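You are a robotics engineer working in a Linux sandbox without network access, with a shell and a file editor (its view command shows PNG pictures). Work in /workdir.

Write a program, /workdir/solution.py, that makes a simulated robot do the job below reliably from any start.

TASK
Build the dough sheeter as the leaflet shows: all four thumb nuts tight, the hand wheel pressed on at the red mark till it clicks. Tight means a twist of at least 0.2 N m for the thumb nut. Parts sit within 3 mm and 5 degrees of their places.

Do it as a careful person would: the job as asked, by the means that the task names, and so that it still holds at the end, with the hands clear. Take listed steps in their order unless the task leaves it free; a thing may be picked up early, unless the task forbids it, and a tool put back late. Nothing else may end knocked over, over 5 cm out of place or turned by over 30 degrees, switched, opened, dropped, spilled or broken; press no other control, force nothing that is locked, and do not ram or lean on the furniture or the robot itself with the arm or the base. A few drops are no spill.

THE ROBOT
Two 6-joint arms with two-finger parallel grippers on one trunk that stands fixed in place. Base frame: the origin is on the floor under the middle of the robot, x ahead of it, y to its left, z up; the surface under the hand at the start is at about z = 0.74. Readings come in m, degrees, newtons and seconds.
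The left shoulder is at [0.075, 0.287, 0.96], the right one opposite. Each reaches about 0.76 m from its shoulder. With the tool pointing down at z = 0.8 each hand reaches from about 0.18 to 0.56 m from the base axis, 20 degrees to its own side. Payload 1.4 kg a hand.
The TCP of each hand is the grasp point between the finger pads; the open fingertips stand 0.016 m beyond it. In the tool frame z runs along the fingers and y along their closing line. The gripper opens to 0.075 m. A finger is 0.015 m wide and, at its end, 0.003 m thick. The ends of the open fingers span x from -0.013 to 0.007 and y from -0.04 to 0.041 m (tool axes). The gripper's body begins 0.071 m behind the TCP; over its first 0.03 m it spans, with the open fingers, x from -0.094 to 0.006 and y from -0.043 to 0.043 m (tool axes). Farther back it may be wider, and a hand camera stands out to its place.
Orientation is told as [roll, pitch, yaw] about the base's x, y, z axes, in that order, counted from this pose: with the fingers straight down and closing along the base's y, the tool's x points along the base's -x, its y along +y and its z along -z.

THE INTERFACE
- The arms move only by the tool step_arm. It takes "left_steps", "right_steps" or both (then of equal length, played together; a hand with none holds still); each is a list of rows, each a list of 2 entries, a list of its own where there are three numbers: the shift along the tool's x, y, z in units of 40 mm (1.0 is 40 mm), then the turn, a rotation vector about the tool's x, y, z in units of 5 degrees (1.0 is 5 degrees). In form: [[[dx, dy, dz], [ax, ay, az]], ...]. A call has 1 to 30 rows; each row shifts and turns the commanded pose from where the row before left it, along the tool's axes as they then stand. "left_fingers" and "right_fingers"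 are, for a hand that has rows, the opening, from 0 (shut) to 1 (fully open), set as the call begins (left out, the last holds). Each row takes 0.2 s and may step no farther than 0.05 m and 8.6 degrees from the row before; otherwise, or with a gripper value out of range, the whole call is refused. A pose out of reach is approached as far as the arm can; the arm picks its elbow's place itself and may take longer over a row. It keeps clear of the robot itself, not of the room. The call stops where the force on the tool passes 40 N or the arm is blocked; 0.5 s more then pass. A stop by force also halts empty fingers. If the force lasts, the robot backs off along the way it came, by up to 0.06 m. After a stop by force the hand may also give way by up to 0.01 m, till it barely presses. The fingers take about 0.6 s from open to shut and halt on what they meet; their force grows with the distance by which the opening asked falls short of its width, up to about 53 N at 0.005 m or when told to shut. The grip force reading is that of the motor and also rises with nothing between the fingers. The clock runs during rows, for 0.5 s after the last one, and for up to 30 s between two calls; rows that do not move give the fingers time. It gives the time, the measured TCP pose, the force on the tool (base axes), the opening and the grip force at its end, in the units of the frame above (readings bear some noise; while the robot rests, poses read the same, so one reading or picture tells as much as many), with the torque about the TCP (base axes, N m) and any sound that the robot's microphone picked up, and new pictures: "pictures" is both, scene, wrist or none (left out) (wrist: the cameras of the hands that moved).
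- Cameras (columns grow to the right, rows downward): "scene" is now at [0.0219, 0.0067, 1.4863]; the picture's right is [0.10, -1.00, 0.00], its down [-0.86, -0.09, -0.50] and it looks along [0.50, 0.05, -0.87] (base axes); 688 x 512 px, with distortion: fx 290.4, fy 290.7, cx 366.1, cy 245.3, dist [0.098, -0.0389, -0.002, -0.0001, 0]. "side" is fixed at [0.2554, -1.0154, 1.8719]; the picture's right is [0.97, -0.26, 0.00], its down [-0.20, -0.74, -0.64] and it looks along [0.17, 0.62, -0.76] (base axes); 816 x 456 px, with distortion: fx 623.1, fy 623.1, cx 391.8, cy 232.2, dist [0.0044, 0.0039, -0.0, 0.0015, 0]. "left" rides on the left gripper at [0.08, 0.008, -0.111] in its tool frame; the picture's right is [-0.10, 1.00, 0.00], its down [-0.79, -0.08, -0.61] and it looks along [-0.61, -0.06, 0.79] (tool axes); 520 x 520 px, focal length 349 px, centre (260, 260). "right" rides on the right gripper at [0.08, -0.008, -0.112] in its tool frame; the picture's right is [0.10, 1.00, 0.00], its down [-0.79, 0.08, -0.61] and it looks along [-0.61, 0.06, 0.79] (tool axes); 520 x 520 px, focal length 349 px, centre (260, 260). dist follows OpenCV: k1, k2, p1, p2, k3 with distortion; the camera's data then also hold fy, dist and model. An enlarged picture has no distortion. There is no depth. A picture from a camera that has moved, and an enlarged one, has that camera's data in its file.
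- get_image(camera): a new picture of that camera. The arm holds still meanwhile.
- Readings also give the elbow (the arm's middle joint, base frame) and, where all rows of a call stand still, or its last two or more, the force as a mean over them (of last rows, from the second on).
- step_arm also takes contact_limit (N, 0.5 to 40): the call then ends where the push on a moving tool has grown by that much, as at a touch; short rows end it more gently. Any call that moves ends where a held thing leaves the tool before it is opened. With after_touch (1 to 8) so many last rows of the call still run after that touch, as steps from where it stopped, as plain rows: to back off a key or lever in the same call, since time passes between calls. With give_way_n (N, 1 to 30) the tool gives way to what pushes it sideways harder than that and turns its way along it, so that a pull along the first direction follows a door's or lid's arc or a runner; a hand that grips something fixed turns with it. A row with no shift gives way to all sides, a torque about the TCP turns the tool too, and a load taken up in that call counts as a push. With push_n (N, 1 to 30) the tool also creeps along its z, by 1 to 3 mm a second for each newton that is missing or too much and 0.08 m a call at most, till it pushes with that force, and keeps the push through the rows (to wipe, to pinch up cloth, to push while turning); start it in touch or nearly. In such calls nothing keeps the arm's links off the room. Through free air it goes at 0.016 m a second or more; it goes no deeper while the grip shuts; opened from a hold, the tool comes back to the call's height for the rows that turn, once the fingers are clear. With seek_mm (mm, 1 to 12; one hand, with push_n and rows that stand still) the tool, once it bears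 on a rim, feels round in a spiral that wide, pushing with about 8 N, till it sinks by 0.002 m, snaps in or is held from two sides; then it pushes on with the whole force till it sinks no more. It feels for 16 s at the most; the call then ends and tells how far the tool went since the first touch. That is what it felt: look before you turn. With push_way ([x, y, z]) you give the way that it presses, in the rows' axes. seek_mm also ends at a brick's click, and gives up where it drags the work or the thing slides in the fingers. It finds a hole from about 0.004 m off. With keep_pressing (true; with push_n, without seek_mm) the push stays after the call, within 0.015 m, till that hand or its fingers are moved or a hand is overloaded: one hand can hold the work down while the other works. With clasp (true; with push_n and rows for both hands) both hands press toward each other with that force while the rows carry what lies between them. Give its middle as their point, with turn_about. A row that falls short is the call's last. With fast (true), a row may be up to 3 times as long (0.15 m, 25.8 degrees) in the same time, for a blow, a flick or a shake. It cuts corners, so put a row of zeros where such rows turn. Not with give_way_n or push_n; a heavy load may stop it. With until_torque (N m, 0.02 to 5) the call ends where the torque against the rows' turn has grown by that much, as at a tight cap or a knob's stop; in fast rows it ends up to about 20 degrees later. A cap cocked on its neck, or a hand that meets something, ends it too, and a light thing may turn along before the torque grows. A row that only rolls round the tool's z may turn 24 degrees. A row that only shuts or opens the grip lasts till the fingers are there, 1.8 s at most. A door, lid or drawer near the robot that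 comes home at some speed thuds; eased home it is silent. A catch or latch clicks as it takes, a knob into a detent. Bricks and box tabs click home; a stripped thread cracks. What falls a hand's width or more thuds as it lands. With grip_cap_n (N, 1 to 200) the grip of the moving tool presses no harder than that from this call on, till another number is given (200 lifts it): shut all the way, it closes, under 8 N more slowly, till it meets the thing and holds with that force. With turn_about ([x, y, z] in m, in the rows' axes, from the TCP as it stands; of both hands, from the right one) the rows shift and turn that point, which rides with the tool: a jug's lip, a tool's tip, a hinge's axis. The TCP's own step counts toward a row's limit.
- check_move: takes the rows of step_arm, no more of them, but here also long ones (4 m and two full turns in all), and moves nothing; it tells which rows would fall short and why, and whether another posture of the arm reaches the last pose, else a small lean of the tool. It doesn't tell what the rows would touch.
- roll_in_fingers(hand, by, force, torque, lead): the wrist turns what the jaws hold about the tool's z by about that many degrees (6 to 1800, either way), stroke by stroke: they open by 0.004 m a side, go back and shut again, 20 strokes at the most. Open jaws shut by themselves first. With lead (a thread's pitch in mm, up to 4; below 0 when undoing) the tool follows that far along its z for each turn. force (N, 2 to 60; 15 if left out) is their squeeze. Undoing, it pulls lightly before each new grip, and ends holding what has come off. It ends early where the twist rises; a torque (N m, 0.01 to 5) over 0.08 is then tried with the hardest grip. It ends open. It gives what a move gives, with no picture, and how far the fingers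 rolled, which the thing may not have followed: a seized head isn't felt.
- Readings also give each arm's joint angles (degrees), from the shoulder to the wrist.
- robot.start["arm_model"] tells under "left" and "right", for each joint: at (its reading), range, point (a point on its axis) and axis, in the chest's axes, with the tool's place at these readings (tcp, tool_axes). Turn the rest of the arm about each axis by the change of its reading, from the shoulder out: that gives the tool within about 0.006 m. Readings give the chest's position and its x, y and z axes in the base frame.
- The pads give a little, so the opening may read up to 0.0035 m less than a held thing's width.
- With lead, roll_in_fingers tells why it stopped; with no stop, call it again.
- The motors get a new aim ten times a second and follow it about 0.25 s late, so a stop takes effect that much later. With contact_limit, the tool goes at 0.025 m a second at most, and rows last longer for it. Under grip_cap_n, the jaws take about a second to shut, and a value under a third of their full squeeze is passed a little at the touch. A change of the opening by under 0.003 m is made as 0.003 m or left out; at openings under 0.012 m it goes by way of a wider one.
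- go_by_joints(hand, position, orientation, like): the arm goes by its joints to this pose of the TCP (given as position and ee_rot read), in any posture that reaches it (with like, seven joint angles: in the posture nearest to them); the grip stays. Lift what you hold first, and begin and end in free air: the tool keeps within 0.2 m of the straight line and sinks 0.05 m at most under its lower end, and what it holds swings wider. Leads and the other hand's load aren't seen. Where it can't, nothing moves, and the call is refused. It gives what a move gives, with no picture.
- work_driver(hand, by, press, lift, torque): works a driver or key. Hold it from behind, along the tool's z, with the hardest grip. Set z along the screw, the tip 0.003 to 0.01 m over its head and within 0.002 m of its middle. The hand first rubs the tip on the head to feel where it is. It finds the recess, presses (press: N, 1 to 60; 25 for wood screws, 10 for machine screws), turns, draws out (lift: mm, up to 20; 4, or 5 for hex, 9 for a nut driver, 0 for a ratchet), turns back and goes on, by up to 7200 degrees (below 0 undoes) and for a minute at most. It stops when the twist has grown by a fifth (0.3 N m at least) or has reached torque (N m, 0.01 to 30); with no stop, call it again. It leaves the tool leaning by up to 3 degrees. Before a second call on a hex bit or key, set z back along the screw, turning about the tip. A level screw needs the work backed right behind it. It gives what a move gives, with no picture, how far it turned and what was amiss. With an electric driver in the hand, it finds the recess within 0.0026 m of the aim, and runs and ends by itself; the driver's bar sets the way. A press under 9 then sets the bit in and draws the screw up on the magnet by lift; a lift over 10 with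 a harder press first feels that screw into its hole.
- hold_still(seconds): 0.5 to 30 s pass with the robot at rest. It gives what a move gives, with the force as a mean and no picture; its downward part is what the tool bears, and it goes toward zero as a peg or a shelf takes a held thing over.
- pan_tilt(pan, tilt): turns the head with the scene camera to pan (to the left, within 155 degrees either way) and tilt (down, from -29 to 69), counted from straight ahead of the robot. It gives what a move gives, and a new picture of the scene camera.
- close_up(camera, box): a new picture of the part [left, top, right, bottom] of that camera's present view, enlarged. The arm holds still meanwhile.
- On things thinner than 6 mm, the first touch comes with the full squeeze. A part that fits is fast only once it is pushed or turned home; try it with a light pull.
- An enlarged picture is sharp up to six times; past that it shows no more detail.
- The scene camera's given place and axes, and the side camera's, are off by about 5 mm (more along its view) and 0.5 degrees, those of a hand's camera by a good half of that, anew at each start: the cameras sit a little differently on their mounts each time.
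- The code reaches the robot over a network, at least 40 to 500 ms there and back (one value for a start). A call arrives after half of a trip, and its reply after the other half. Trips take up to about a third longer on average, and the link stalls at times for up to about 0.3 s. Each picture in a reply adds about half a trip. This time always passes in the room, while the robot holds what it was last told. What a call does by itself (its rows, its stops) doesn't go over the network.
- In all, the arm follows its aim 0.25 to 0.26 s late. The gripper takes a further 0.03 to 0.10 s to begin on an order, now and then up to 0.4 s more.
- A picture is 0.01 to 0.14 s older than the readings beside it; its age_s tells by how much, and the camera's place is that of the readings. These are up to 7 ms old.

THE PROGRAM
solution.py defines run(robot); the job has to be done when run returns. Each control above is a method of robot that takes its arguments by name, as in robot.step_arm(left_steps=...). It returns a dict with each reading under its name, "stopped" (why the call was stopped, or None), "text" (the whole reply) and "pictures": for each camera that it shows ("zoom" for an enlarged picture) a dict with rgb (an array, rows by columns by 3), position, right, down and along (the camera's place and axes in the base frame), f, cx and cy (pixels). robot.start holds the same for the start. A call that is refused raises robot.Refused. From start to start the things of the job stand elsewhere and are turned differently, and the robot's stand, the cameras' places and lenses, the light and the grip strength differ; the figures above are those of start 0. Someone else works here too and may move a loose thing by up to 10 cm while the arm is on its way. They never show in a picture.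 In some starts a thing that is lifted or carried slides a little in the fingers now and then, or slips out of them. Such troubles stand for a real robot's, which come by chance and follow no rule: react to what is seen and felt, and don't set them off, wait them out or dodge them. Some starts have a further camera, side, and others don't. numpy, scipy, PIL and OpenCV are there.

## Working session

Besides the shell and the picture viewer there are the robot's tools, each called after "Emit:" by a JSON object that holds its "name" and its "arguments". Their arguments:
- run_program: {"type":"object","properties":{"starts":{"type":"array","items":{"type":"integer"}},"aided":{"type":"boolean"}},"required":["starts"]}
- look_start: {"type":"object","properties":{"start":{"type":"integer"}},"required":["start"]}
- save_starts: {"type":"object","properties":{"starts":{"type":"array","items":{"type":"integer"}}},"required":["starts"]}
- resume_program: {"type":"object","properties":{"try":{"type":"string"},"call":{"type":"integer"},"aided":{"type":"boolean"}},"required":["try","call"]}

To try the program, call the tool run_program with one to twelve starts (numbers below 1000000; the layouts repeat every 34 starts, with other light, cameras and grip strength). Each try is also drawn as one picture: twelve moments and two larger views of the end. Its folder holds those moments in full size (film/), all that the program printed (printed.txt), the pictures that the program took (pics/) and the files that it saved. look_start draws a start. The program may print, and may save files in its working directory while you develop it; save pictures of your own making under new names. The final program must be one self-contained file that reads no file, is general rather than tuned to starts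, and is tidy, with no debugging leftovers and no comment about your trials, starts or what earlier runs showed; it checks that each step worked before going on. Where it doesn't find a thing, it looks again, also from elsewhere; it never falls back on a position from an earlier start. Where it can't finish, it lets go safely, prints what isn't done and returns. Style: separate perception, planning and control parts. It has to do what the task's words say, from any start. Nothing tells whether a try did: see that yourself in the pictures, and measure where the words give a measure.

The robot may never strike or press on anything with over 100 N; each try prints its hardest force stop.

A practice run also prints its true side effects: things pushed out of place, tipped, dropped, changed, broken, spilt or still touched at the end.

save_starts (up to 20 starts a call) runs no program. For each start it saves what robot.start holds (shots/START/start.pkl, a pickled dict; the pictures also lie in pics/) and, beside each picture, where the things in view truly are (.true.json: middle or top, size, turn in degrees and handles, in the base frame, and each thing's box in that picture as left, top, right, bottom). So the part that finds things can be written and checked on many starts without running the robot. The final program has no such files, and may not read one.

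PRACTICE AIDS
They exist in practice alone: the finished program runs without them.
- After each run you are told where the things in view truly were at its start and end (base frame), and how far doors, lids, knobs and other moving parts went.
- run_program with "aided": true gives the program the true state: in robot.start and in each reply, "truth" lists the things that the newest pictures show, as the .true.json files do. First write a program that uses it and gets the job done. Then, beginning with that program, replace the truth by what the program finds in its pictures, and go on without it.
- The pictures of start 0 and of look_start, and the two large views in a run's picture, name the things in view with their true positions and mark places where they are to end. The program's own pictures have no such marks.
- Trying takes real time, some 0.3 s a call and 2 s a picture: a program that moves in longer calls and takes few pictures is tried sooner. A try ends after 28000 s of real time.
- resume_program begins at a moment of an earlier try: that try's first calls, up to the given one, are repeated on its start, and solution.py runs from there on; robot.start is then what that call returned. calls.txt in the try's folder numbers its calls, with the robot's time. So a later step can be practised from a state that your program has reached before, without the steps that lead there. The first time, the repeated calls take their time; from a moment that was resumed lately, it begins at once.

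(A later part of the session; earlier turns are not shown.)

```bash
cd /workdir; cat src/g_plan.py
```

```text
# ======================================================================================
# Planning: free space, grasps, and the way of a part to its seat
# ======================================================================================

class Terrain:
    """Height maps of what stands on the table, one for each of several margins."""

    CELL = 2 * MM
    CORNER, CELLS = np.array([-0.1, -0.9]), np.array([560, 930])
    MARGINS = np.array([0, 2, 4, 6, 10, 16]) * MM
    MARGIN_COSTS = np.array([4, 1.6, 0.7, 0.3, 0.1, 0])

    def __init__(self, parts):
        top = np.zeros(self.CELLS.prod(), np.float32)
        for part in parts:
            points = carry(part.pose, part.shape.skin)
            np.maximum.at(top, self.cells(points), points[:, 2].astype(np.float32))
        top, maps = top.reshape(self.CELLS), []
        for k in range(int(round(self.MARGINS[-1] / self.CELL)) + 1):
            if np.isclose(self.MARGINS, k * self.CELL).any():
                maps.append(top.ravel() + np.float32(k * self.CELL))
            top = cv2.dilate(top, cv2.getStructuringElement(cv2.MORPH_CROSS if k % 2 else cv2.MORPH_RECT, (3, 3)))
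        self.maps = np.array(maps)

    def cells(self, points):
        cell = np.clip(((points[..., :2] - self.CORNER) / self.CELL).astype(np.int32), 0, self.CELLS - 1)
        return cell[..., 0] * self.CELLS[1] + cell[..., 1]

    def lifts(self, points):
        """How far each set of points has to rise to keep each of the margins."""
        cells, heights = self.cells(points), points[..., 2].astype(np.float32)
        return np.stack([(top[cells] - heights).max(-1) for top in self.maps], -1)

    def hand_lifts(self, model, q, opening, load=None):
        """The same for an arm at sets of joint angles; only its fingers and its load may come near the table."""
        chain, hand = model.chain(q), hand_points(model.hand, int(round(opening / MM)))
        local = hand if load is None else np.vstack([hand, load])
        points = local @ chain.tool[:, :3, :3].transpose(0, 2, 1) + chain.tool[:, None, :3, 3]
        elbow, knuckle, centre = (chain.pivots[:, k] for k in (2, 3, 4))
        links = np.stack([centre, knuckle, (2 * knuckle + elbow) / 3, (knuckle + 2 * elbow) / 3], 1)
        links = (links[:, :, None] + 0.045 * BALL).reshape(len(q), -1, 3)
        lowest = np.minimum(points[:, :len(hand)][:, hand[:, 2] < -0.04, 2].min(1), links[..., 2].min(1))
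        table = TABLE_Z + np.maximum(2 * MM + self.MARGINS - lowest[:, None], -points[:, :len(hand), 2].min(1)[:, None])
        return np.maximum(self.lifts(np.concatenate([points, links], 1)), table)


def joint_path(waypoints, step):
    pieces = [np.linspace(a, b, max(1, int(np.ceil(np.abs(b - a).max() / step))), endpoint=False)
              for a, b in zip(waypoints, waypoints[1:])]
    return np.vstack(pieces + [waypoints[-1]])


def plan_route(model, terrain, start, end, opening, load=None):
    """Joint waypoints from start to end; the arm swings up about its shoulder as far as it takes to stay clear."""
    def raised(q, angle):
        return np.clip(q + angle * DEG * np.array([0, -1, 0, 1, 0, 0]), JOINT_LOW + 3 * DEG, JOINT_HIGH - 3 * DEG) if angle else q

    def margins(q):
        level = (terrain.hand_lifts(model, q, opening, load) <= 0).sum(1)
        return np.r_[-MM, Terrain.MARGINS][level]

    ends = np.array([start, end])
    at_ends, places = margins(ends), model.chain(ends).tool[:, :3, 3]
    best = np.inf, None
    for a, b in sorted(itertools.product((0, 3, 6, 10, 15, 22, 32), repeat=2), key=lambda pair: sum(pair) + max(pair)):
        waypoints = [start, raised(start, a), raised(end, b), end]
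        q = joint_path(waypoints, 1.5 * DEG)
        tool = model.chain(q).tool
        away = np.linalg.norm(tool[:, None, :3, 3] - places, axis=2)
        wanted = np.minimum((at_ends + np.maximum(away - 0.015, 0) * 0.15).min(1), 10 * MM)
        kept = margins(q)
        short = (wanted - 1.9 * MM - kept).max() if (kept >= 0)[away.min(1) > 0.01].all() else np.inf
        if load is not None:
            heights = (load @ tool[:, 2, :3].T + tool[:, 2, 3]).min(0) - TABLE_Z
            short = max(short, (np.minimum(min(heights[0], heights[-1]) - MM, 12 * MM) - heights).max())
        if short <= 0:
            return waypoints
        best = min(best, (short, waypoints), key=lambda result: result[0])
    return best[1]


# A grasp: the tool's pose in the part's frame, the width between the pads, a cost, and whether it is firm enough to mount by.
Grasp = collections.namedtuple('Grasp', 'pose width cost firm')
FINGER_GAP, RELEASE_GAP = 14 * MM, 7 * MM
TILTS, STEEP_TILTS = (-20, -10, 0, 10, 18, 25, 31, 36, 41), (-45, -30, -10, 10, 25, 36, 41, 45)
PAD = np.array([(x, 0, z) for z in range(-20, 17) for x in range(int(np.interp(z, (-20, 1, 16), (-34, -17, -4))), 9)]) * MM


def pinch(x, y, low, high, yaw, tilt):
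    """The tool's pose with its lowest point at height low, and the middle of the pads' part below high over x, y (mm)."""
    rot = tool_turned(yaw * DEG, tilt * DEG)
    pad = PAD @ rot.T
    lowest = pad[:, 2].min()
    middle = pad[pad[:, 2] - lowest <= (high - low) * MM].mean(0)
    return frame((x * MM - middle[0], y * MM - middle[1], low * MM - lowest), rot)


@functools.lru_cache(None)
def grasps_of(kind):
    found = []

    def add(places, low, high, width, yaws=(0, 180), tilts=TILTS, firm=True, lean=0):
        for (x, y, cost), yaw, tilt in itertools.product(places, yaws, tilts):
            pose = frame(rot=rot_x(lean * DEG)) @ pinch(x, y, low, high, yaw, tilt)
            hand = hand_points('left', round(min(width + FINGER_GAP / MM, FULL_OPENING / MM)))
            if SHAPES[kind].distance(carry(pose, hand[hand[:, 2] < 0])).min() > 3 * MM:
                found.append(Grasp(pose, width * MM, cost + 0.4 * (tilt / 30) ** 2 + 0.6 * (lean / 30) ** 2, firm))

    if kind == 'block':
        add([(-16, 0, 0), (16, 0, 0), (-27, 0, 0.8), (27, 0, 0.8)], 20, 36, 24)
        add([(-24, 0, 1.5), (24, 0, 1.5)], 25, 36, 32.2, (-90, 90), STEEP_TILTS, firm=False)
    elif kind in ('spacer', 'clamp'):
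        add([(0, 0, 0), (-13, 0, 0.6), (13, 0, 0.6)], *((1.3, 8) if kind == 'spacer' else (3.5, 16)), 24)
    elif kind == 'board':
        add([(0, 0, 0), (-12, 0, 0.4), (12, 0, 0.4)], 1.3, 8, 58)
        for end in (-81, 81):
            add([(end, 0, 1), (end, -14, 1.5), (end, 14, 1.5)], 9.3, 18, 7.8, (-90, 90), STEEP_TILTS, firm=False)
    elif kind == 'guard':
        add([(0, 0, 0), (-15, 0, 0.6), (15, 0, 0.6)], 8, 27, 15.8)
    elif kind in ('plain', 'drive'):
        for lean in (-20, -10, 0, 10, 20):
            add([(0, 0, 0), (-12, 0, 0.6), (12, 0, 0.6)], -9, 5, 40, tilts=(-15, 0, 12, 22, 30), lean=lean)
    elif kind == 'nut':
        add([(0, 0, 0)], 3.5, 14, 26.2, (0,))
    elif kind == 'wheel':
        add([(0, 0, 0)], 12.5, 25, 27, range(0, 360, 15), (-30, -20, -10, 0, 10, 20, 30, 38))
    return found


# Where the pads can bear on a part that lies askew: the closing axis, the width, and the middles' x, y and z (mm).
GRIP_SITES = {'block': [(1, 24, (-28, -17, 17, 28), (0,), (9, 18, 27)), (0, 32.2, (-24, 24), (-5, 0, 5), (30,)), (2, 36, (-17, 17), (-6, 6), (18,))],
              'spacer': [(1, 24, (-32, -15, 0, 15, 32), (0,), (1.5, 6.5)), (2, 8, (-35, -15, 0, 15, 35), (-6, 6), (4,))],
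              'clamp': [(1, 24, (-32, -15, 0, 15, 32), (0,), (5, 11)), (2, 16, (-35, -15, 0, 15, 35), (-6, 6), (8,))],
              'board': [(1, 58, (-40, 0, 40), (0,), (1.5, 6.5)), (0, 7.8, (-81, 81), (-20, 0, 20), (13.5,)), (2, 8, (0,), (-22, 22), (4,))],
              'guard': [(1, 15.8, (-25, 0, 25), (0,), (14, 21)), (2, 3.8, (-60, 0, 60), (-35, 35), (2,))],
              'nut': [(1, 26.2, (0,), (0,), (6, 9, 12))],
              'plain': [(1, 40, (-60, -30, 30, 60), (0,), (-3,))], 'drive': [(1, 40, (-60, -30, 30, 60), (0,), (-3,))], 'wheel': []}
PAD_MIDDLE = np.array([2, 0, 11]) * MM


@functools.lru_cache(None)
def all_round_grasps(kind):
    """Grasps from all sides, for turning a part over or freeing it."""
    found, shape = [], SHAPES[kind]
    for axis, width, *places in GRIP_SITES[kind]:
        hand = hand_points('left', round(min(width + FINGER_GAP / MM, FULL_OPENING / MM)))
        hand = hand[hand[:, 2] > -0.06]
        for place, sign, angle in itertools.product(itertools.product(*places), (-1, 1), range(0, 360, 6)):
            rot = turn_between(np.eye(3)[1], np.eye(3)[axis]) @ rot_y(angle * DEG) @ rot_z((sign - 1) * 90 * DEG)
            pose = frame(np.array(place) * MM, rot) @ frame(-PAD_MIDDLE)
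            if (shape.distance(carry(pose, hand)) - 1.5 * MM * (hand[:, 2] < 0)).min() > 1.5 * MM:
                found.append(Grasp(pose, width * MM, 1 + np.linalg.norm(np.array(place) * MM - shape.middle) / 0.06, False))
    return found


def way_out(poses):
    """The most upward direction in which open fingers at these poses slide off what lies between them."""
    return unit(UP - poses[..., 2:3, 1] * poses[..., :3, 1])


# A seat: the poses on the base that a part may end in, the way (base axes) to where it waits before it goes in,
# how far above the seat it may be let go, to slide down the studs, and by which angles it may lean then.
Seat = collections.namedtuple('Seat', 'name kind poses entry drop leans')
THREAD_LENGTH, THREAD_PITCH = 8 * MM, 1.25 * MM


def seat(name, kind, at, yaw, alike, entry, drop=0, leans=(0,)):
    pose = frame(np.array(at) * MM, rot_z(yaw * DEG))
    return Seat(name, kind, np.array([pose @ other for other in alike]), np.array(entry) * MM, drop * MM, np.array(leans))


def seated_pose(base, seat, part):
    """The pose of the seat that a part has, if it is in that seat."""
    pairs = itertools.product(base.pose @ seat.poses, part.pose @ ALIKE[part.kind])
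    return next((a for a, b in pairs if np.abs(a - b)[:3, 3].max() < 3.5 * MM and np.abs(a - b)[:3, :3].max() < 0.1), None)


def leaflet_steps():
    """The seats in the leaflet's order; the red mark lies on the base's -y side."""
    either = spins(2, (0, 180))
    rolled = spins(0, range(-40, 41, 10))

    def on_studs(name, kind, height, drop):
        return [seat(f'{name} {where}', kind, (0, side * STUD_Y, height), 0, either, (0, 0, STUD_TOP + 9 - height), drop)
                for side, where in ((1, 'away from the red mark'), (-1, 'at the red mark'))]

    upright = [frame(rot=rot_x(90 * DEG)) @ spin for spin in spins(2, range(-90, 270, 15))]
    return [*on_studs('lower bearing block', 'block', 12, 40),
            seat('plain roller', 'plain', (0, 0, 40), -90, [a @ b for a in either for b in rolled], (0, 0, 106)),
            *[seat(f'{where} dough board', 'board', (side * POST_X, 0, POST_TOP), 90, either, (0, 0, 24), 2, range(-15, 16, 3))
              for side, where in ((1, 'far'), (-1, 'near'))],
            *on_studs('gap spacer', 'spacer', 48, 32), *on_studs('upper bearing block', 'block', 56, 8),
            seat('drive roller', 'drive', (0, 0, 84), -90, rolled, (0, 0, 62)),
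            *on_studs('clamp bar', 'clamp', 92, 14),
            seat('roller guard', 'guard', (0, 0, 108), 90, either, (0, 0, 30)),
            *[seat(f'thumb nut {k + 1}', 'nut', (a * STUD_X, b * STUD_Y, 120), 0, spins(2, range(0, 360, 15)), (0, 0, 18), 2)
              for k, (a, b) in enumerate(((1, 1), (-1, -1), (1, -1), (-1, 1)))],
            seat('hand wheel', 'wheel', (0, -130, 84), 0, upright, (0, -32, 0))]


# One leg of a part's way: a hand takes it by a grasp and brings it to goal, its seat or else a spot on the table.
Leg = collections.namedtuple('Leg', 'cost hand grasp lying goal drop final')
LIFT = 35 * MM
ROOM = 0.12


class Planner:
    """Chooses hands and grasps for bringing one part to its seat, straight or by way of a free spot on the table."""

    def __init__(self, world, models, part, without=None):
        self.world, self.models, self.part = world, models, part
        self.terrain = Terrain([other for other in world.standing(but=part) if other is not without])
        self.grasps = grasps_of(part.kind) + (all_round_grasps(part.kind) if part.state == 'loose' and part.askew else [])
        self.poses = np.array([grasp.pose for grasp in self.grasps])
        self.widths = np.array([grasp.width for grasp in self.grasps])
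        self.costs = np.array([grasp.cost for grasp in self.grasps])

    def reach_costs(self, hand, poses, *shifts, least=ROOM):
        room = np.minimum.reduce([self.models[hand].joints_for(poses + frame(shift) - np.eye(4))[1] for shift in ((0, 0, 0),) + shifts])
        room = np.minimum(room, 1)
        return np.where(room > least, 2 * (1 - room) ** 3 + 0.25 * (1 / np.maximum(room, ROOM) - 1), np.inf)

    def crowd_costs(self, hand, poses, openings, drop=0.0):
        """What it costs to have the hand so near to other things, and how far above the poses it had best stop."""
        costs, drops = np.full(len(poses), np.inf), np.zeros(len(poses))
        q = self.models[hand].joints_for(poses)[0]
        openings = np.minimum(openings, FULL_OPENING)
        for opening in np.unique(openings):
            for rows in np.array_split(np.flatnonzero(openings == opening), len(poses) // 200 + 1):
                if len(rows):
                    lifts = np.maximum(self.terrain.hand_lifts(self.models[hand], q[rows], opening), 0)
                    each = np.where(lifts <= drop, Terrain.MARGIN_COSTS + lifts / 0.02, np.inf)
                    costs[rows], drops[rows] = each.min(1), lifts[np.arange(len(rows)), each.argmin(1)]
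        return costs, drops

    def picks(self, hand, lying):
        """For each grasp, the cost of taking the part where it lies so, and the part's pose that this goes by."""
        alike = lying @ spins(2, range(0, 360, 15) if self.part.kind == 'nut' else [0])
        poses = alike[:, None] @ self.poses
        slope = np.abs(poses[..., 2, 1])
        costs = np.where(slope < 0.65, self.reach_costs(hand, poses, LIFT * UP), np.inf)
        k, g = np.nonzero(np.isfinite(costs))
        costs[k, g] += self.crowd_costs(hand, poses[k, g], self.widths[g] + FINGER_GAP)[0]
        k, g = np.nonzero(np.isfinite(costs) & (slope > 0.1))
        above = frames(poses[k, g, :3, 3] + 0.025 * way_out(poses[k, g]), poses[k, g, :3, :3])
        costs[k, g] += self.crowd_costs(hand, above, self.widths[g] + FINGER_GAP)[0] + slope[k, g]
        return costs.min(0) + self.costs + self.grudges(hand), alike[costs.argmin(0)]

    def grudges(self, hand):
        """Extra costs for grasps like those that have failed on this part."""
        costs = np.zeros(len(self.poses))
        for failed in self.part.failures:
            if failed.hand == hand:
                costs += 0.5 + 2.5 * (np.abs(self.poses - failed.grasp.pose)[:, :3, :3].max((1, 2)) < 0.15)
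        return costs

    def mounts(self, hand, seat):
        """For each grasp, the cost of mounting the part by it, the pose that it gets, and the height to let it go at."""
        leaning = frames(np.outer(np.tan(np.abs(seat.leans) * DEG), 13 * MM * UP), turns_about(0, seat.leans * DEG))
< truncated lines 262-274 >
...le at which the part would lie well clear of other things and of the table's edge."""
        places = [(x, y) for x in np.arange(0.2, 0.66, 0.02) for y in np.arange(-0.5, 0.72, 0.02)
                  if cv2.pointPolygonTest(self.world.outline, (x, y), True) > 0.025 + np.abs(self.part.shape.high[:2]).min()]
        spots = np.array([flat(x, y, yaw) for x, y in places for yaw in np.arange(0, 360, 22.5) * DEG])
        skin = self.part.shape.sparse_skin
        skin = skin[skin[:, 2] < skin[:, 2].min() + 4 * MM]
        points = skin @ spots[:, :3, :3].transpose(0, 2, 1) + spots[:, None, :3, 3]
        clear = (self.terrain.maps[-2][self.terrain.cells(points)] < TABLE_Z).all(1)
        edge = np.array([cv2.pointPolygonTest(self.world.outline, tuple(map(float, spot[:2, 3] + way * spot[:2, 0])), True)
                         for spot in spots[clear] for way in (self.part.shape.low[0], self.part.shape.high[0])])
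        return spots[clear][edge.reshape(-1, 2).min(1) > 0.015]

    def lays(self, rot, tips=(0,)):
        """For each grasp, the cost and the pose with which the part can be laid on the table on the face that rot gives.

        It may be let go tipped by one of the angles tips.
        """
        kind = self.part.kind
        tipped = [(abs(tip), grounded(kind, turns_about(axis, tip * DEG) @ rot)) for tip in tips for axis in range(1 + bool(tip))]
        alike = ALIKE[kind][::max(len(ALIKE[kind]) // 4, 1)]
        poses = all_of(np.array([pose for _, pose in tipped]), alike)
        tools, hand = poses[:, None] @ self.poses, hand_points('left', 50)
        hand = hand[(np.abs(hand[:, 1]) < 26 * MM) & (hand[:, 1] > 20 * MM) | (hand[:, 0] > 0.06)]
        heights = tools[..., 2, :3].astype(np.float32) @ hand.T.astype(np.float32) + tools[..., 2, 3:].astype(np.float32)
        body = heights[..., hand[:, 2] < -0.04].min(-1)
        costs = np.where((heights.min(-1) > 0.3 * MM) & (body > 4 * MM) & (np.abs(tools[..., 2, 1]) < 0.1), 0.008 / np.maximum(body, MM), np.inf)
        costs += 0.08 * np.repeat([tip for tip, _ in tipped], len(alike))[:, None]
        return costs.min(0), poses[costs.argmin(0)]

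    def spot_costs(self, spots, usable, lays, count=10):
        """Rough costs of each spot with the best few grasps of each hand: (hand, grasp number, tool poses, costs)."""
        options = []
        for hand, costs in usable.items():
            costs = costs + lays[0]
            for g in np.argsort(costs)[:min(count, np.isfinite(costs).sum())]:
                poses = spots @ (lays[1][g] @ self.poses[g])
                options.append((hand, g, poses, self.reach_costs(hand, poses, LIFT * UP) + costs[g]))
        return options

    def refine(self, options, rows):
        """The best of the options at some of the spots, now with regard to the things around them."""
        costs = np.array([option[3][rows] for option in options])
        for row, (hand, g, poses, _) in zip(costs, options):
            open_ = np.isfinite(row)
            row[open_] += self.crowd_costs(hand, poses[rows][open_], np.full(open_.sum(), self.widths[g] + FINGER_GAP))[0]
        return costs.min(0), costs.argmin(0)

    def by_way_of_table(self, picks, onward, rot, shun=None):
        """The leg that lays the part, on the face that rot gives, on the spot from which it goes on best."""
        spots = self.free_spots()
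        if shun is not None:
            spots = spots[np.linalg.norm(spots[:, :2, 3] - shun[:2], axis=1) > 0.22]
        lays = self.lays(rot, (0,) if not self.part.askew else (0, -11, 11) if rot[2, 2] < 1 else (0, -11, 11, -22, 22))
        first = self.spot_costs(spots, {hand: pick[0] for hand, pick in picks.items()}, lays)
        second = self.spot_costs(spots, onward, self.lays(rot))
        if not first or not second:
            return None
        rough = np.min([option[3] for option in first], 0) + np.min([option[3] for option in second], 0)
        way = 1.5 * np.linalg.norm(spots[:, :2, 3] - self.part.at[:2], axis=1)
        tight = np.array([(top[self.terrain.cells(spots[:, :3, 3])] > TABLE_Z) for top in self.terrain.maps]).mean(0)
        order = np.argsort(rough + way + tight)[:np.isfinite(rough).sum()]
        rows = np.r_[order[:40], thinned(order[40:], 120)].astype(int)
        if not len(rows):
            return None
        (there, choice), (further, _) = self.refine(first, rows), self.refine(second, rows)
        costs = there + further + way[rows]
        best = np.argmin(costs)
        hand, g = first[choice[best]][:2]
        return Leg(costs[best] + 2, hand, self.grasps[g], picks[hand][1][g], spots[rows[best]] @ lays[1][g], 0, False)

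    def next_leg(self, seat, shun=None):
        """The first leg of the best way to the seat, or None where no hand can take the part.

        With shun, the leg only takes the part well away from that point.
        """
        picks = {hand: self.picks(hand, self.part.pose) for hand in SIDE}
        mounts = {hand: self.mounts(hand, seat) for hand in SIDE}
        legs = []
        for hand in SIDE if shun is None else ():
            (take, lying), (put, goals, drops) = picks[hand], mounts[hand]
            g = np.argmin(take + put)
            legs.append(Leg(take[g] + put[g], hand, self.grasps[g], lying[g], goals[g], drops[g], True))
        onward = {hand: mount[0] + self.costs for hand, mount in mounts.items()}
        least = min(costs.min() for costs in onward.values()) + min(pick[0].min() for pick in picks.values())
        if cheapest(legs) is None or cheapest(legs).cost > least + 2.5 and self.part.kind not in ('plain', 'drive'):
            legs.append(self.by_way_of_table(picks, onward, np.eye(3), shun))
        faces, turns = FACES[self.part.kind], nearest_rest(self.part.kind, self.part.pose)[0]
        for count in range(1, turns + 1):
            if cheapest(legs) is None:
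                nearer = np.min([self.lays(rot, (0, -11, 11))[0] for less, rot in faces if less < count], 0) + self.costs
                legs += [self.by_way_of_table(picks, dict.fromkeys(SIDE, nearer), rot, shun) for same, rot in faces if same == count]
        return cheapest(legs)


def cheapest(plans, limit=np.inf):
    return min((plan for plan in plans if plan and plan.cost < limit), key=lambda plan: plan.cost, default=None)


Glance = collections.namedtuple('Glance', 'cost hand joints')


def plan_glance(world, arms, point, height, eyes):
    """A posture, with the fingers above height, from which a hand's camera sees a point from another side than the eyes."""
    terrain, glances = Terrain(world.standing()), []
    rots = np.array([tool_turned(yaw * DEG, tilt * DEG) for yaw in range(0, 360, 20) for tilt in (-20, 0, 20, 40)])
    poses = np.vstack([frames(point - rots @ (0, 0, 1) * (height + more - point[2]) / -rots[:, 2:, 2], rots) for more in (0, 0.04, 0.08)])
    for hand, arm in arms.items():
        q, room = arm.model.joints_for(poses)
        rows = np.flatnonzero(room > 0.3)
        for k in rows[terrain.hand_lifts(arm.model, q[rows], FULL_OPENING)[:, -1] <= 0] if len(rows) else ():
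            eye, ball = (poses[k] @ arm.eye.mount)[:3, 3], point + 15 * MM * BALL[::4] * (1, 1, 0.3)
            hidden = np.any([part.shape.hides(carry(inverse(part.pose), eye), carry(inverse(part.pose), ball)) for part in world.standing()], 0)
            alike = max(unit(eye - point) @ unit(other - point) for other in eyes)
            cost = 4 * hidden.mean() + 8 * max(alike - 0.75, 0) + 8 * np.linalg.norm(eye - point) + 1 - min(room[k], 1) + 0.7 * (not arm.calibrated)
            glances.append(Glance(cost, hand, q[k]))
    return cheapest(glances)


# A stroke for screwing: the hand, the tool's pose on the nut at its start, and the angle by which it then turns clockwise.
Stroke = collections.namedtuple('Stroke', 'cost hand start angle')
NUT_OPENING, NUT_PINCH = 36 * MM, 24.4 * MM


def plan_stroke(planner, top, preferred):
    """The longest easy stroke with which a hand can turn the planner's nut down its stud, from the point top."""
    step, strokes = 10, []
    yaws = spins(2, range(0, -360, -step))
    for hand, grasp in itertools.product(SIDE, planner.grasps):
        poses = frame(top - THREAD_LENGTH * UP) @ yaws @ grasp.pose
        costs = planner.reach_costs(hand, poses, (THREAD_LENGTH + 0.015) * UP)
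        rows = np.flatnonzero(np.isfinite(costs))
        costs[rows] += planner.crowd_costs(hand, poses[rows], np.full(len(rows), NUT_OPENING))[0]
        costs = np.tile(costs, 2)
        for first, count in itertools.product(rows, range(4, 21, 2)):
            cost = costs[first:first + count + 1].max() + grasp.cost + 150 / (count * step) + 0.3 * (hand != preferred)
            strokes.append(Stroke(cost, hand, yaws[first] @ grasp.pose, count * step * DEG))
    return cheapest(strokes)


# A pull: the shut fingers are set down behind an edge of a part or on its top, with the tool at start, pressed down
# with a force and drawn along way; the part is then expected at goal.
Pull = collections.namedtuple('Pull', 'cost hand start press way goal')
PULL_STEP, PULL_STEPS = 10 * MM, 10
HOOK_PRESS, TOP_PRESS = 3, 8


def catches_on(planner, hand):
    """The ways in which the shut fingers can catch the planner's part: cost, tool pose, press, direction, point caught."""
    part, own = planner.part, Terrain([planner.part])
    skin = carry(part.pose, part.shape.sparse_skin)
    low, high = skin[:, :2].min(0) - 0.025, skin[:, :2].max(0) + 0.025
    tips = np.array([(x, y, TABLE_Z) for x in np.arange(low[0], high[0], 4 * MM) for y in np.arange(low[1], high[1], 4 * MM)])
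    tips = thinned(tips[own.maps[-1][own.cells(tips)] > TABLE_Z], 1000)
    tops = own.maps[0][own.cells(tips[:, None] + 6 * MM * BALL)]
    fingers = hand_points(hand, 0)[hand_points(hand, 0)[:, 2] > -0.03]
    outward = np.arctan2(*(part.at - arm_root(hand))[1::-1])
    for out, roll in itertools.product((15, 35, 44, 50, 54), (-95, 95)):
        rot = rot_z(outward) @ rot_y(-out * DEG) @ rot_z(roll * DEG) @ TOOL_DOWN
        points = fingers @ rot.T
        tip = points[points[:, 2] < points[:, 2].min() + 1.5 * MM].mean(0)
        points = tips[:, None] + points - tip
        rest = np.maximum(np.maximum(own.lifts(points), planner.terrain.lifts(points))[:, 1] - Terrain.MARGINS[1], 0)
        points[..., 2] += rest[:, None]
        poses = frames(tips - tip + rest[:, None] * UP, rot)
        costs = 0.3 * planner.reach_costs(hand, poses, least=0)
        on_top = (np.abs(tops - TABLE_Z - rest[:, None]).max(1) < MM) & (out <= 50)
        for turn in range(-180, 180, 30) if out < 20 else range(-45, 46, 15):
            way, across = rot_z(outward + np.pi + turn * DEG)[:, :2].T
            moved = [points + 0.01 * way + side * across for side in (0, -5 * MM, 5 * MM)]
            bites = [own.maps[0][own.cells(p)] - p[..., 2] for p in moved]
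            hooked = np.min([bite.max(1) for bite in bites], 0) > 3.5 * MM
            for k in np.flatnonzero(np.isfinite(costs) & hooked):
                yield costs[k] + 0.2 * abs(np.sin(turn * DEG)), poses[k], HOOK_PRESS, way, moved[0][k][bites[0][k] > MM].mean(0)
            for k in np.flatnonzero(np.isfinite(costs) & on_top & ~hooked & (turn == 0)):
                yield costs[k] + 1.5, poses[k], TOP_PRESS, way, tips[k]


def trailing(part, ways, catches):
    """The poses that a part takes step by step when it is drawn along the table by each of these points."""
    skin = carry(part.pose, part.shape.sparse_skin)
    centre = skin.mean(0)
    spread = np.linalg.norm((skin - centre)[:, :2], axis=1).mean() ** 2
    places, yaws, poses = np.tile(centre, (len(ways), 1)), np.zeros(len(ways)), []
    for _ in range(PULL_STEPS):
        levers = np.cross(UP, np.einsum('nij,nj->ni', turns_about(2, yaws), catches - centre))
        offside = (levers * ways).sum(1)
        turns = PULL_STEP * (offside - np.clip(offside, -3 * MM, 3 * MM)) / (spread + (levers ** 2).sum(1))
        places, yaws = places + PULL_STEP * ways - turns[:, None] * levers, yaws + turns
        poses.append(frames(places, turns_about(2, yaws)) @ shifted(part.pose, -centre))
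    return np.stack(poses, 1)


def plan_pull(planner):
    """The pull that best brings the planner's part to where a hand can take it."""
    part, terrain, pulls = planner.part, planner.terrain, []
    skin = thinned(part.shape.sparse_skin, 120)

    def crowding(poses):
        points = skin @ np.swapaxes(poses[..., :3, :3], -1, -2) + poses[..., None, :3, 3]
        return (terrain.lifts(points) > 0).mean(-1)

    for hand in SIDE:
        catches = thinned(np.array(list(catches_on(planner, hand)), object), 400)
        if not len(catches):
            continue
        ease, starts, presses, ways, points = (np.array(list(column)) for column in catches.T)
        goals = trailing(part, ways, points)
        turned = np.abs(np.arctan2(*np.moveaxis((goals @ inverse(part.pose))[..., 1::-1, 0], -1, 0)))
        crowd = crowding(goals)
        blocked = np.logical_or.accumulate((crowd > max(crowding(part.pose), 0.5)) | (turned > 50 * DEG), 1)
        k, n = np.nonzero(~blocked & (np.arange(PULL_STEPS) > 0))
        room = np.max([model.joints_for(goals[k, n, None] @ thinned(planner.poses, 40))[1].max(1) for model in planner.models.values()], 0)
        costs = ease[k] - np.minimum(room, 1.2) + 1.5 * crowd[k, n] + 0.06 * n + 0.5 * turned[k, n]
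        order = np.argsort(costs)
        for best in np.r_[order[:25], thinned(order[25:len(order) // 2], 45)].astype(int):
            way = ways[k[best]] * PULL_STEP * (n[best] + 1)
            path = np.array([shifted(starts[k[best]], share * way + 3 * MM * UP) for share in np.linspace(0, 1, 5)])
            cost = planner.reach_costs(hand, path[-1:], least=0)[0]
            if np.isfinite(cost):
                cost = costs[best] + 0.5 * planner.crowd_costs(hand, path, np.zeros(len(path)))[0].max()
            if np.isfinite(cost):
                cost += 0.4 * min(7, *(planner.picks(other, goals[k[best], n[best]])[0].min() for other in SIDE))
            pulls.append(Pull(cost, hand, starts[k[best]], int(presses[k[best]]), way, goals[k[best], n[best]]))
    return cheapest(pulls)


def plan_clearing(world, models, part, cost):
    """A loose part that keeps the hands from another one, which costs so much to pull, and a leg that takes it away."""
    others = [other for other in world.standing(but=part) if other.state == 'loose' and other.kind in GRIP_SITES]
    for other in sorted(others, key=lambda other: np.linalg.norm(other.at - part.at))[:3]:
        planner = Planner(world, models, part, without=other)
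        if any(np.isfinite(planner.picks(hand, part.pose)[0]).any() for hand in SIDE) or cheapest([plan_pull(planner)], cost - 2):
            leg = Planner(world, models, other).next_leg(next(seat for seat in leaflet_steps() if seat.kind == other.kind), part.at)
            if leg:
                return other, leg
    return None
```

```bash
cd /workdir; cat src/h_control.py src/i_job.py
```

```text
# ======================================================================================
# Control: moving an arm to true poses
# ======================================================================================

class Setback(Exception):
    """A step did not go as planned."""


class Link:
    """The robot's controls, with its latest readings."""

    def __init__(self, robot):
        self.robot, self.reading, self.heard = robot, robot.start, ''

    def call(self, control, **arguments):
        try:
            reply = getattr(self.robot, control)(**arguments)
        except self.robot.Refused as refusal:
            raise Setback(f'{control} was refused: {refusal}')
        if 'left_position' in reply:
            self.reading = reply
        self.heard += str(reply.get('heard') or '')
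        return reply


def rows_through(poses):
    steps = [inverse(a) @ b for a, b in zip(poses, poses[1:])]
    return [[(step[:3, 3] / 0.04).tolist(), (vector_of(step[:3, :3]) / (5 * DEG)).tolist()] for step in steps]


STILL = [[0.0, 0.0, 0.0], [0.0, 0.0, 0.0]]


class Arm:
    def __init__(self, link, hand):
        self.link, self.hand = link, hand
        self.model = ArmModel(hand)
        self.eye = HandEye(hand, self.model, link.reading)
        self.part, self.grip, self.leg, self.calibrated = None, None, None, False

    def reads(self, name):
        return self.link.reading[f'{self.hand}_{name}']

    @property
    def joints(self):
        return read_joints(self.hand, self.link.reading)

    @property
    def pose(self):
        return self.model.true_pose(self.joints, read_pose(self.hand, self.link.reading))

    @property
    def opening(self):
        return self.reads('gripper_width')

    def step(self, rows, opening=None, **options):
        """Plays the rows; tells why they were stopped, if they were."""
        if opening is not None:
            options[self.hand + '_fingers'] = float(np.clip(opening / FULL_OPENING, 0, 1))
        for k in range(0, len(rows), 30):
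            before = self.joints
            stopped = self.link.call('step_arm', **{self.hand + '_steps': rows[k:k + 30]}, **options)['stopped']
            self.model.travel(self.joints - before)
            if self.part and abs(self.opening - self.leg.grasp.width) > 5.5 * MM:
                self.part.state, self.part.pose, self.part = 'lost', self.pose @ self.grip, None
                raise Setback('the part slipped out of the fingers')
            if stopped:
                return stopped
        return None

    def follow(self, q, pace, **options):
        """Goes along finely spaced joint angles, starting and stopping gently; pace is the share of the top speed."""
        poses = arm_chain(self.hand, q).tool
        lengths = np.r_[0, np.cumsum([max(shift / 0.04, turn / (7 * DEG), 1e-6) for shift, turn in map(gap_between, poses, poses[1:])])]
        count = int(np.ceil(lengths[-1] / pace))
        if count > 1:
            count += 2
        speeds = np.minimum(np.minimum(np.arange(count), np.arange(count)[::-1]) + 1, 3)
        marks = np.cumsum(speeds) / speeds.sum() * lengths[-1]
        q = np.column_stack([np.interp(marks, lengths, column) for column in q.T])
        return self.step(rows_through([read_pose(self.hand, self.link.reading), *arm_chain(self.hand, q).tool]), **options)

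    def swing(self, waypoints, pace=0.9, **options):
        return self.follow(joint_path(waypoints, 2 * DEG), pace, **options)

    def glide(self, pose, pace=0.3, **options):
        """Takes the tool straight to a true pose."""
        start = self.pose
        twist = twist_between(start, pose)
        q, room = self.model.joints_for(np.array([nudged(start, k * twist) for k in np.linspace(0, 1, 9)]))
        if room[-1] < -0.1:
            raise Setback('a pose is out of reach')
        return self.follow(q, pace, **options)

    def settle(self, pose, within=0.8 * MM, tries=3):
        """Glides to a pose and works off what the soft joints leave over."""
        for _ in range(tries):
            if is_near(self.pose, pose, within):
                return
            if self.glide(pose):
                raise Setback('the hand met something')

    def set_opening(self, opening, **options):
        return self.step([STILL], opening, **options)

    def nudge(self, shift, count=1, press=None, rests=0):
        """Shifts the commanded pose count times, whatever holds the tool back; with press, bears down meanwhile."""
        to_tool = self.pose[:3, :3].T
        options = {'push_n': press, 'push_way': (to_tool @ -UP).tolist()} if press else {}
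        return self.step([[(to_tool @ shift / 0.04).tolist(), STILL[1]]] * count + [STILL] * rests, **options)

    def peck(self, way, back, aside, forth):
        """Draws the commanded pose back against way, shifts it aside and pushes it forth again."""
        shifts = np.array([-back / 2 * way] * 2 + [aside] + [forth / 3 * way] * 3) @ self.pose[:3, :3]
        return self.step([[(shift / 0.04).tolist(), STILL[1]] for shift in shifts])

    def twirl(self, poses, opening):
        """Opens or shuts the fingers, then shifts the commanded pose briskly as from one of the true poses to the next."""
        read = arm_chain(self.hand, self.model.joints_for(poses)[0]).tool
        return self.step([STILL] + rows_through(read), opening, fast=True)

    def turn_about(self, point, angle):
        """Turns the commanded pose a little about the upright through a point, and waits for the readings to settle."""
        turn = frame(point, rot_z(angle)) @ frame(-point)
        return self.step(rows_through([self.pose, turn @ self.pose]) + [STILL] * 2)


# ======================================================================================
# Control: the moves that all steps have in common
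# ======================================================================================

HEAD_PAN, HEAD_TILT = 8, 56
GRIP_SHARE = 0.4
LONG_PARTS = ('plain', 'drive', 'board', 'guard')
HIDING_PLACES = [(0.14, 0, 0), (0, 0.14, 0), (0, -0.16, 0), (-0.14, 0, 0)]
SURVEY_SPOTS = list(itertools.product((0.35, 0.62), (0.58, 0.28, -0.04, -0.36)))


def parking_joints(hand):
    return np.array([87 * SIDE[hand], -7, 106, 80, 0, 0]) * DEG


class Workshop:
    """The arms and what is known of the table, with the moves that all steps have in common."""

    def __init__(self, robot):
        self.link = Link(robot)
        self.arms = {hand: Arm(self.link, hand) for hand in SIDE}
        self.models = {hand: arm.model for hand, arm in self.arms.items()}
        self.head, self.world, self.busy = HeadEye(), World(None), None

    def planner(self, part):
        return Planner(self.world, self.models, part)

    def travel(self, arm, joints, opening=None):
        load = carry(arm.grip, arm.part.shape.sparse_skin) if arm.part else None
        terrain = Terrain(self.world.standing())
        sunk = terrain.hand_lifts(arm.model, arm.joints[None], arm.opening, load)[0, 2]
        if sunk > 0:
            self.lift(arm, sunk + np.array([15, 8, 2]) * MM)
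        route = plan_route(arm.model, terrain, arm.joints, joints, max(arm.opening, opening or 0), load)
        if route is None:
            raise Setback('there is no clear way for the arm')
        stopped = arm.swing(route, 0.6 if arm.part else 0.9, opening=opening)
        if stopped:
            raise Setback(stopped)

    def is_parked(self, arm):
        return np.abs(arm.joints - parking_joints(arm.hand)).max() < 10 * DEG

    def park(self, arm):
        if not self.is_parked(arm):
            self.travel(arm, parking_joints(arm.hand))

    def clear_view(self):
        """Takes the arms from where they start to the sides, high over a table that has not been seen yet."""
        for arm in self.arms.values():
            raised = np.minimum(arm.joints + np.array([0, -12, 0, 12, 0, 0]) * DEG, JOINT_HIGH - 3 * DEG)
            arm.swing([arm.joints, raised, parking_joints(arm.hand)])

    def head_view(self, point, half):
        picture = self.link.call('close_up', camera='scene', box=self.head.box(point, half))['pictures']['zoom']
        return self.head.view(picture, [(hand, arm.model.chain(arm.joints), arm.opening) for hand, arm in self.arms.items()])

    def survey(self, seat=None):
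        """Looks over the whole table with the head and brings the world up to date; seat is the one that is being filled."""
        for arm in self.arms.values():
            self.park(arm)
        if self.head.whole is None:
            self.head.whole = View(self.link.call('pan_tilt', pan=HEAD_PAN, tilt=HEAD_TILT)['pictures']['scene'])
        survey = Survey([self.head_view((x, y, TABLE_Z), 0.3) for x, y in SURVEY_SPOTS], self.world.outline)
        motion = take_stock(self.world, survey)
        self.head.correct(motion)
        for view in survey.views:
            view.pose = inverse(motion) @ view.pose
        for part in sorted(self.world.lost(), key=lambda part: not (seat and part.kind == seat.kind)):
            self.hunt(part, survey, seat if seat and part.kind == seat.kind else None)

    def glance(self, point, height, eyes):
        """A survey of the surroundings of a point through a hand's camera, or None where no hand gets there."""
        glance = plan_glance(self.world, self.arms, point, height, eyes)
        if glance is None:
            return None
        arm = self.use(glance.hand)
        self.travel(arm, glance.joints, FULL_OPENING)
        return Survey([self.look(arm)], self.world.outline)

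    def hunt(self, part, survey, seat):
        """Looks for a lost part in the head's survey and from other places, till two of them agree on how it lies."""
        base, last = self.world.base, carry(part.pose, part.shape.middle)
        hints = [part.pose]
        if seat:
            hints += [shifted(base.pose @ seat.poses[0], share * base.pose[:3, :3] @ seat.entry) for share in np.linspace(0, 1, 12)]
        hunt = Hunt(part.kind, last, [other.body for other in self.world.standing()], hints)
        hunt.look_through(survey)
        spots = [last] * 2 + list(carry(base.pose, HIDING_PLACES))
        height = max(base.at[2] + 0.11, last[2] - 0.01) + 0.06 * (part.kind in LONG_PARTS)
        for spot in spots:
            point = hunt.middle(hunt.lead().pose) if hunt.lead() else np.r_[spot[:2], TABLE_Z + 0.02]
            seen = self.glance(point, max(height, point[2] + 0.07), [other.eye for other in hunt.surveys])
            if seen:
                hunt.look_through(seen)
            if hunt.found():
                part.come_to_rest(hunt.lead().pose)
                if seat and seated_pose(base, seat, part) is not None:
                    part.pose, part.state = seated_pose(base, seat, part), 'mounted'
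                return

    def picture(self, arm):
        reply = self.link.call('get_image', camera=arm.hand)
        return dict(self.link.reading, pictures=reply['pictures'])

    def look(self, arm, focus=None, reading=None, slip=SMALL_SLIP, twice=False):
        """Takes a picture with a hand's camera, and if asked with the head's too, and learns from it.

        The view that it gives tells how well each part was borne out.
        """
        view = arm.eye.view(reading or self.picture(arm))
        arm.eye.hide_hand(view)
        standing = self.world.standing()

        def held():
            return [(arm.part.shape, view.pose @ inverse(arm.eye.mount) @ arm.grip)] if arm.part else []

        def weigh(views):
            near = [part.body for part in self.world.assembly()]
            view.shares[arm.part], grip = arm.eye.weigh_grip(views, arm.part, arm.grip, near, slip)
            if view.shares[arm.part] > GRIP_SHARE:
                arm.grip = grip

        if arm.part:
            weigh([view])
        view.located = arm.eye.locate(view, standing, held(), focus)
        if focus and view.shares.get(focus, 0) < 0.7:
            look_around(view, focus, [part.body for part in self.world.standing(but=focus) if part.kind != 'cradle'])
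        if arm.part and twice:
            second = self.head_view(held()[0][1][:3, 3], 0.21)
            if place_camera(second, standing, held(), HeadEye.DOUBT):
                weigh([view, second])
        view.base_share = view.share([part.body for part in self.world.assembly()], held(), 2.5)
        return view

    def calibrate(self, arm):
        """Looks at the table from several postures, to learn the errors of the arm and of its camera's mount."""
        side, readings = SIDE[arm.hand], []
        for x, y, z, yaw, tilt in ((0.40, 0.30, 0.96, -10, 8), (0.44, 0.16, 0.96, -70, 15), (0.46, 0.36, 0.94, 55, 20)):
            pose = frame((x, side * y + 0.08 * (side < 0), z), tool_turned(side * yaw * DEG, tilt * DEG))
            self.travel(arm, arm.model.joints_for(pose)[0], FULL_OPENING)
            readings.append(self.picture(arm))
        arm.eye.calibrate(readings)
        for reading in readings:
            arm.model.travel(np.ones(6))
            self.look(arm, reading=reading)
        arm.calibrated = True

    def use(self, hand):
        """The arm of that side, ready for work, with the other one out of its way."""
        for other in self.arms.values():
            if other.hand != hand:
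                self.park(other)
        if not self.arms[hand].calibrated:
            self.calibrate(self.arms[hand])
        self.busy = hand
        return self.arms[hand]

    def hover(self, arm, pose, heights, opening=None):
        """Brings the tool over a pose, at the first of the heights that the arm reaches with some room."""
        q, room = arm.model.joints_for(np.array([shifted(pose, height * UP) for height in heights]))
        self.travel(arm, q[np.argmax(np.minimum(room, 0.3))], opening)

    def lift(self, arm, heights=(0.05, 0.035, 0.025, 0.015), pace=0.3):
        """Raises the tool by the first of the heights that the arm reaches; at full stretch it also draws it in."""
        inward = unit((arm_root(arm.hand) - arm.pose[:3, 3]) * (1, 1, 0))
        poses = np.array([shifted(arm.pose, height * UP + pull * inward) for pull in (0, 4 * MM, 10 * MM, 25 * MM) for height in heights])
        target = poses[np.argmax(np.minimum(arm.model.joints_for(poses)[1], 0.05))]
        for _ in range(4):
            stopped = arm.glide(target, pace)
            if stopped:
                raise Setback(stopped)
            if arm.pose[2, 3] > target[2, 3] - 8 * MM:
                return

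    def come_upon(self, arm, part, place, opening):
        """Brings the tool down to a place in the part's frame, by sight; gives False where the part is not as planned."""
        planned = part.pose
        way = way_out(planned @ place) if opening else UP
        self.hover(arm, shifted(planned @ place, 0.025 * way), (0.045, 0.025, 0.01), opening)
        for height in (0.025, 0.012, 0) if way[2] < 0.99 else (0.016, 0):
            if self.look(arm, part).shares.get(part, 0) < FOUND_SHARE:
                part.state = 'lost'
                raise Setback('the part is not where it was')
            shift, turn = gap_between(planned, part.pose)
            if shift > 6 * MM or turn > 6 * DEG:
                return False
            arm.glide(shifted(part.pose @ place, height * way), 0.3 if height else 0.2)
        arm.settle(part.pose @ place, 0.7 * MM, 2)
        return True

    def take(self, arm, part, leg):
        """Grips the part as planned and lifts it; gives False where it has to be planned anew."""
        grasp = inverse(part.pose) @ leg.lying @ leg.grasp.pose
        if not self.come_upon(arm, part, grasp, min(leg.grasp.width + FINGER_GAP, FULL_OPENING)):
            return False
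        if gap_between(arm.pose, part.pose @ grasp)[0] > 4 * MM:
            raise Setback('the hand does not get to the part')
        arm.set_opening(0)
        if not -4.5 * MM < arm.opening - leg.grasp.width < 2 * MM:
            raise Setback('the grip closed on something else')
        lying = part.pose @ grasp @ inverse(leg.grasp.pose)
        arm.part, arm.leg, arm.grip, part.state = part, leg._replace(lying=lying), inverse(arm.pose) @ lying, 'held'
        arm.grip[1, 3] = inverse(leg.grasp.pose)[1, 3]
        self.lift(arm)
        arm.model.loosen(1.5)
        if self.look(arm, slip=FRESH_SLIP).shares[part] < GRIP_SHARE:
            raise Setback('the part does not sit right in the hand')
        return True

    def let_go(self, arm, pose, state, gap=RELEASE_GAP):
        part, arm.part = arm.part, None
        part.pose, part.state = pose, state
        arm.set_opening(arm.opening + gap + 1.5 * MM)
        arm.model.loosen(1.5)

    def align(self, arm, pose, within=0.6 * MM, tries=4):
        """Brings the held part to a pose, by sight."""
        for k in range(tries):
            view = self.look(arm, slip=FRESH_SLIP if k == 0 else SMALL_SLIP, twice=arm.part.kind in LONG_PARTS)
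            if view.shares[arm.part] < GRIP_SHARE:
                raise Setback('the part does not sit right in the hand')
            if view.base_share < 0.33:
                raise Setback('the base is not where it was')
            shift, turn = gap_between(arm.pose @ arm.grip, pose)
            if shift < 1.3 * within and turn < within / 0.06:
                return
            arm.settle(pose @ inverse(arm.grip), within)

    def put_down(self, arm, spot):
        self.hover(arm, spot @ inverse(arm.grip), (LIFT, 0.025))
        self.look(arm, slip=FRESH_SLIP)
        arm.glide(shifted(spot, 6 * MM * UP) @ inverse(arm.grip), contact_limit=20)
        self.look(arm)
        arm.glide(spot @ inverse(arm.grip), 0.1, contact_limit=15)
        part, pose = arm.part, arm.pose @ arm.grip
        on_table = carry(spot, part.shape.skin)[:, 2].min() < TABLE_Z + 1.5 * MM
        self.let_go(arm, nearest_rest(part.kind, pose)[2] if on_table else nudged(spot, twist_between(spot, pose) * (1, 1, 0, 0, 0, 1)),
                    'loose', FINGER_GAP)
        self.lift(arm)

    def drag(self, part, pull):
        """Draws a part over the table with the shut fingers."""
        arm, planned = self.use(pull.hand), part.pose
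        if not self.come_upon(arm, part, inverse(part.pose) @ shifted(pull.start, 2 * MM * UP), 0):
            return
        count = int(round(np.linalg.norm(pull.way) / (4 * MM))) + 1
        arm.nudge(0 * UP, 8, pull.press)
        arm.nudge(4 * MM * unit(pull.way), count, pull.press)
        part.pose = part.pose @ inverse(planned) @ pull.goal
        self.lift(arm)
        arm.model.loosen(3)
        if part.askew or self.look(arm, part).shares.get(part, 0) < FOUND_SHARE:
            part.state = 'lost'
            self.survey()
```

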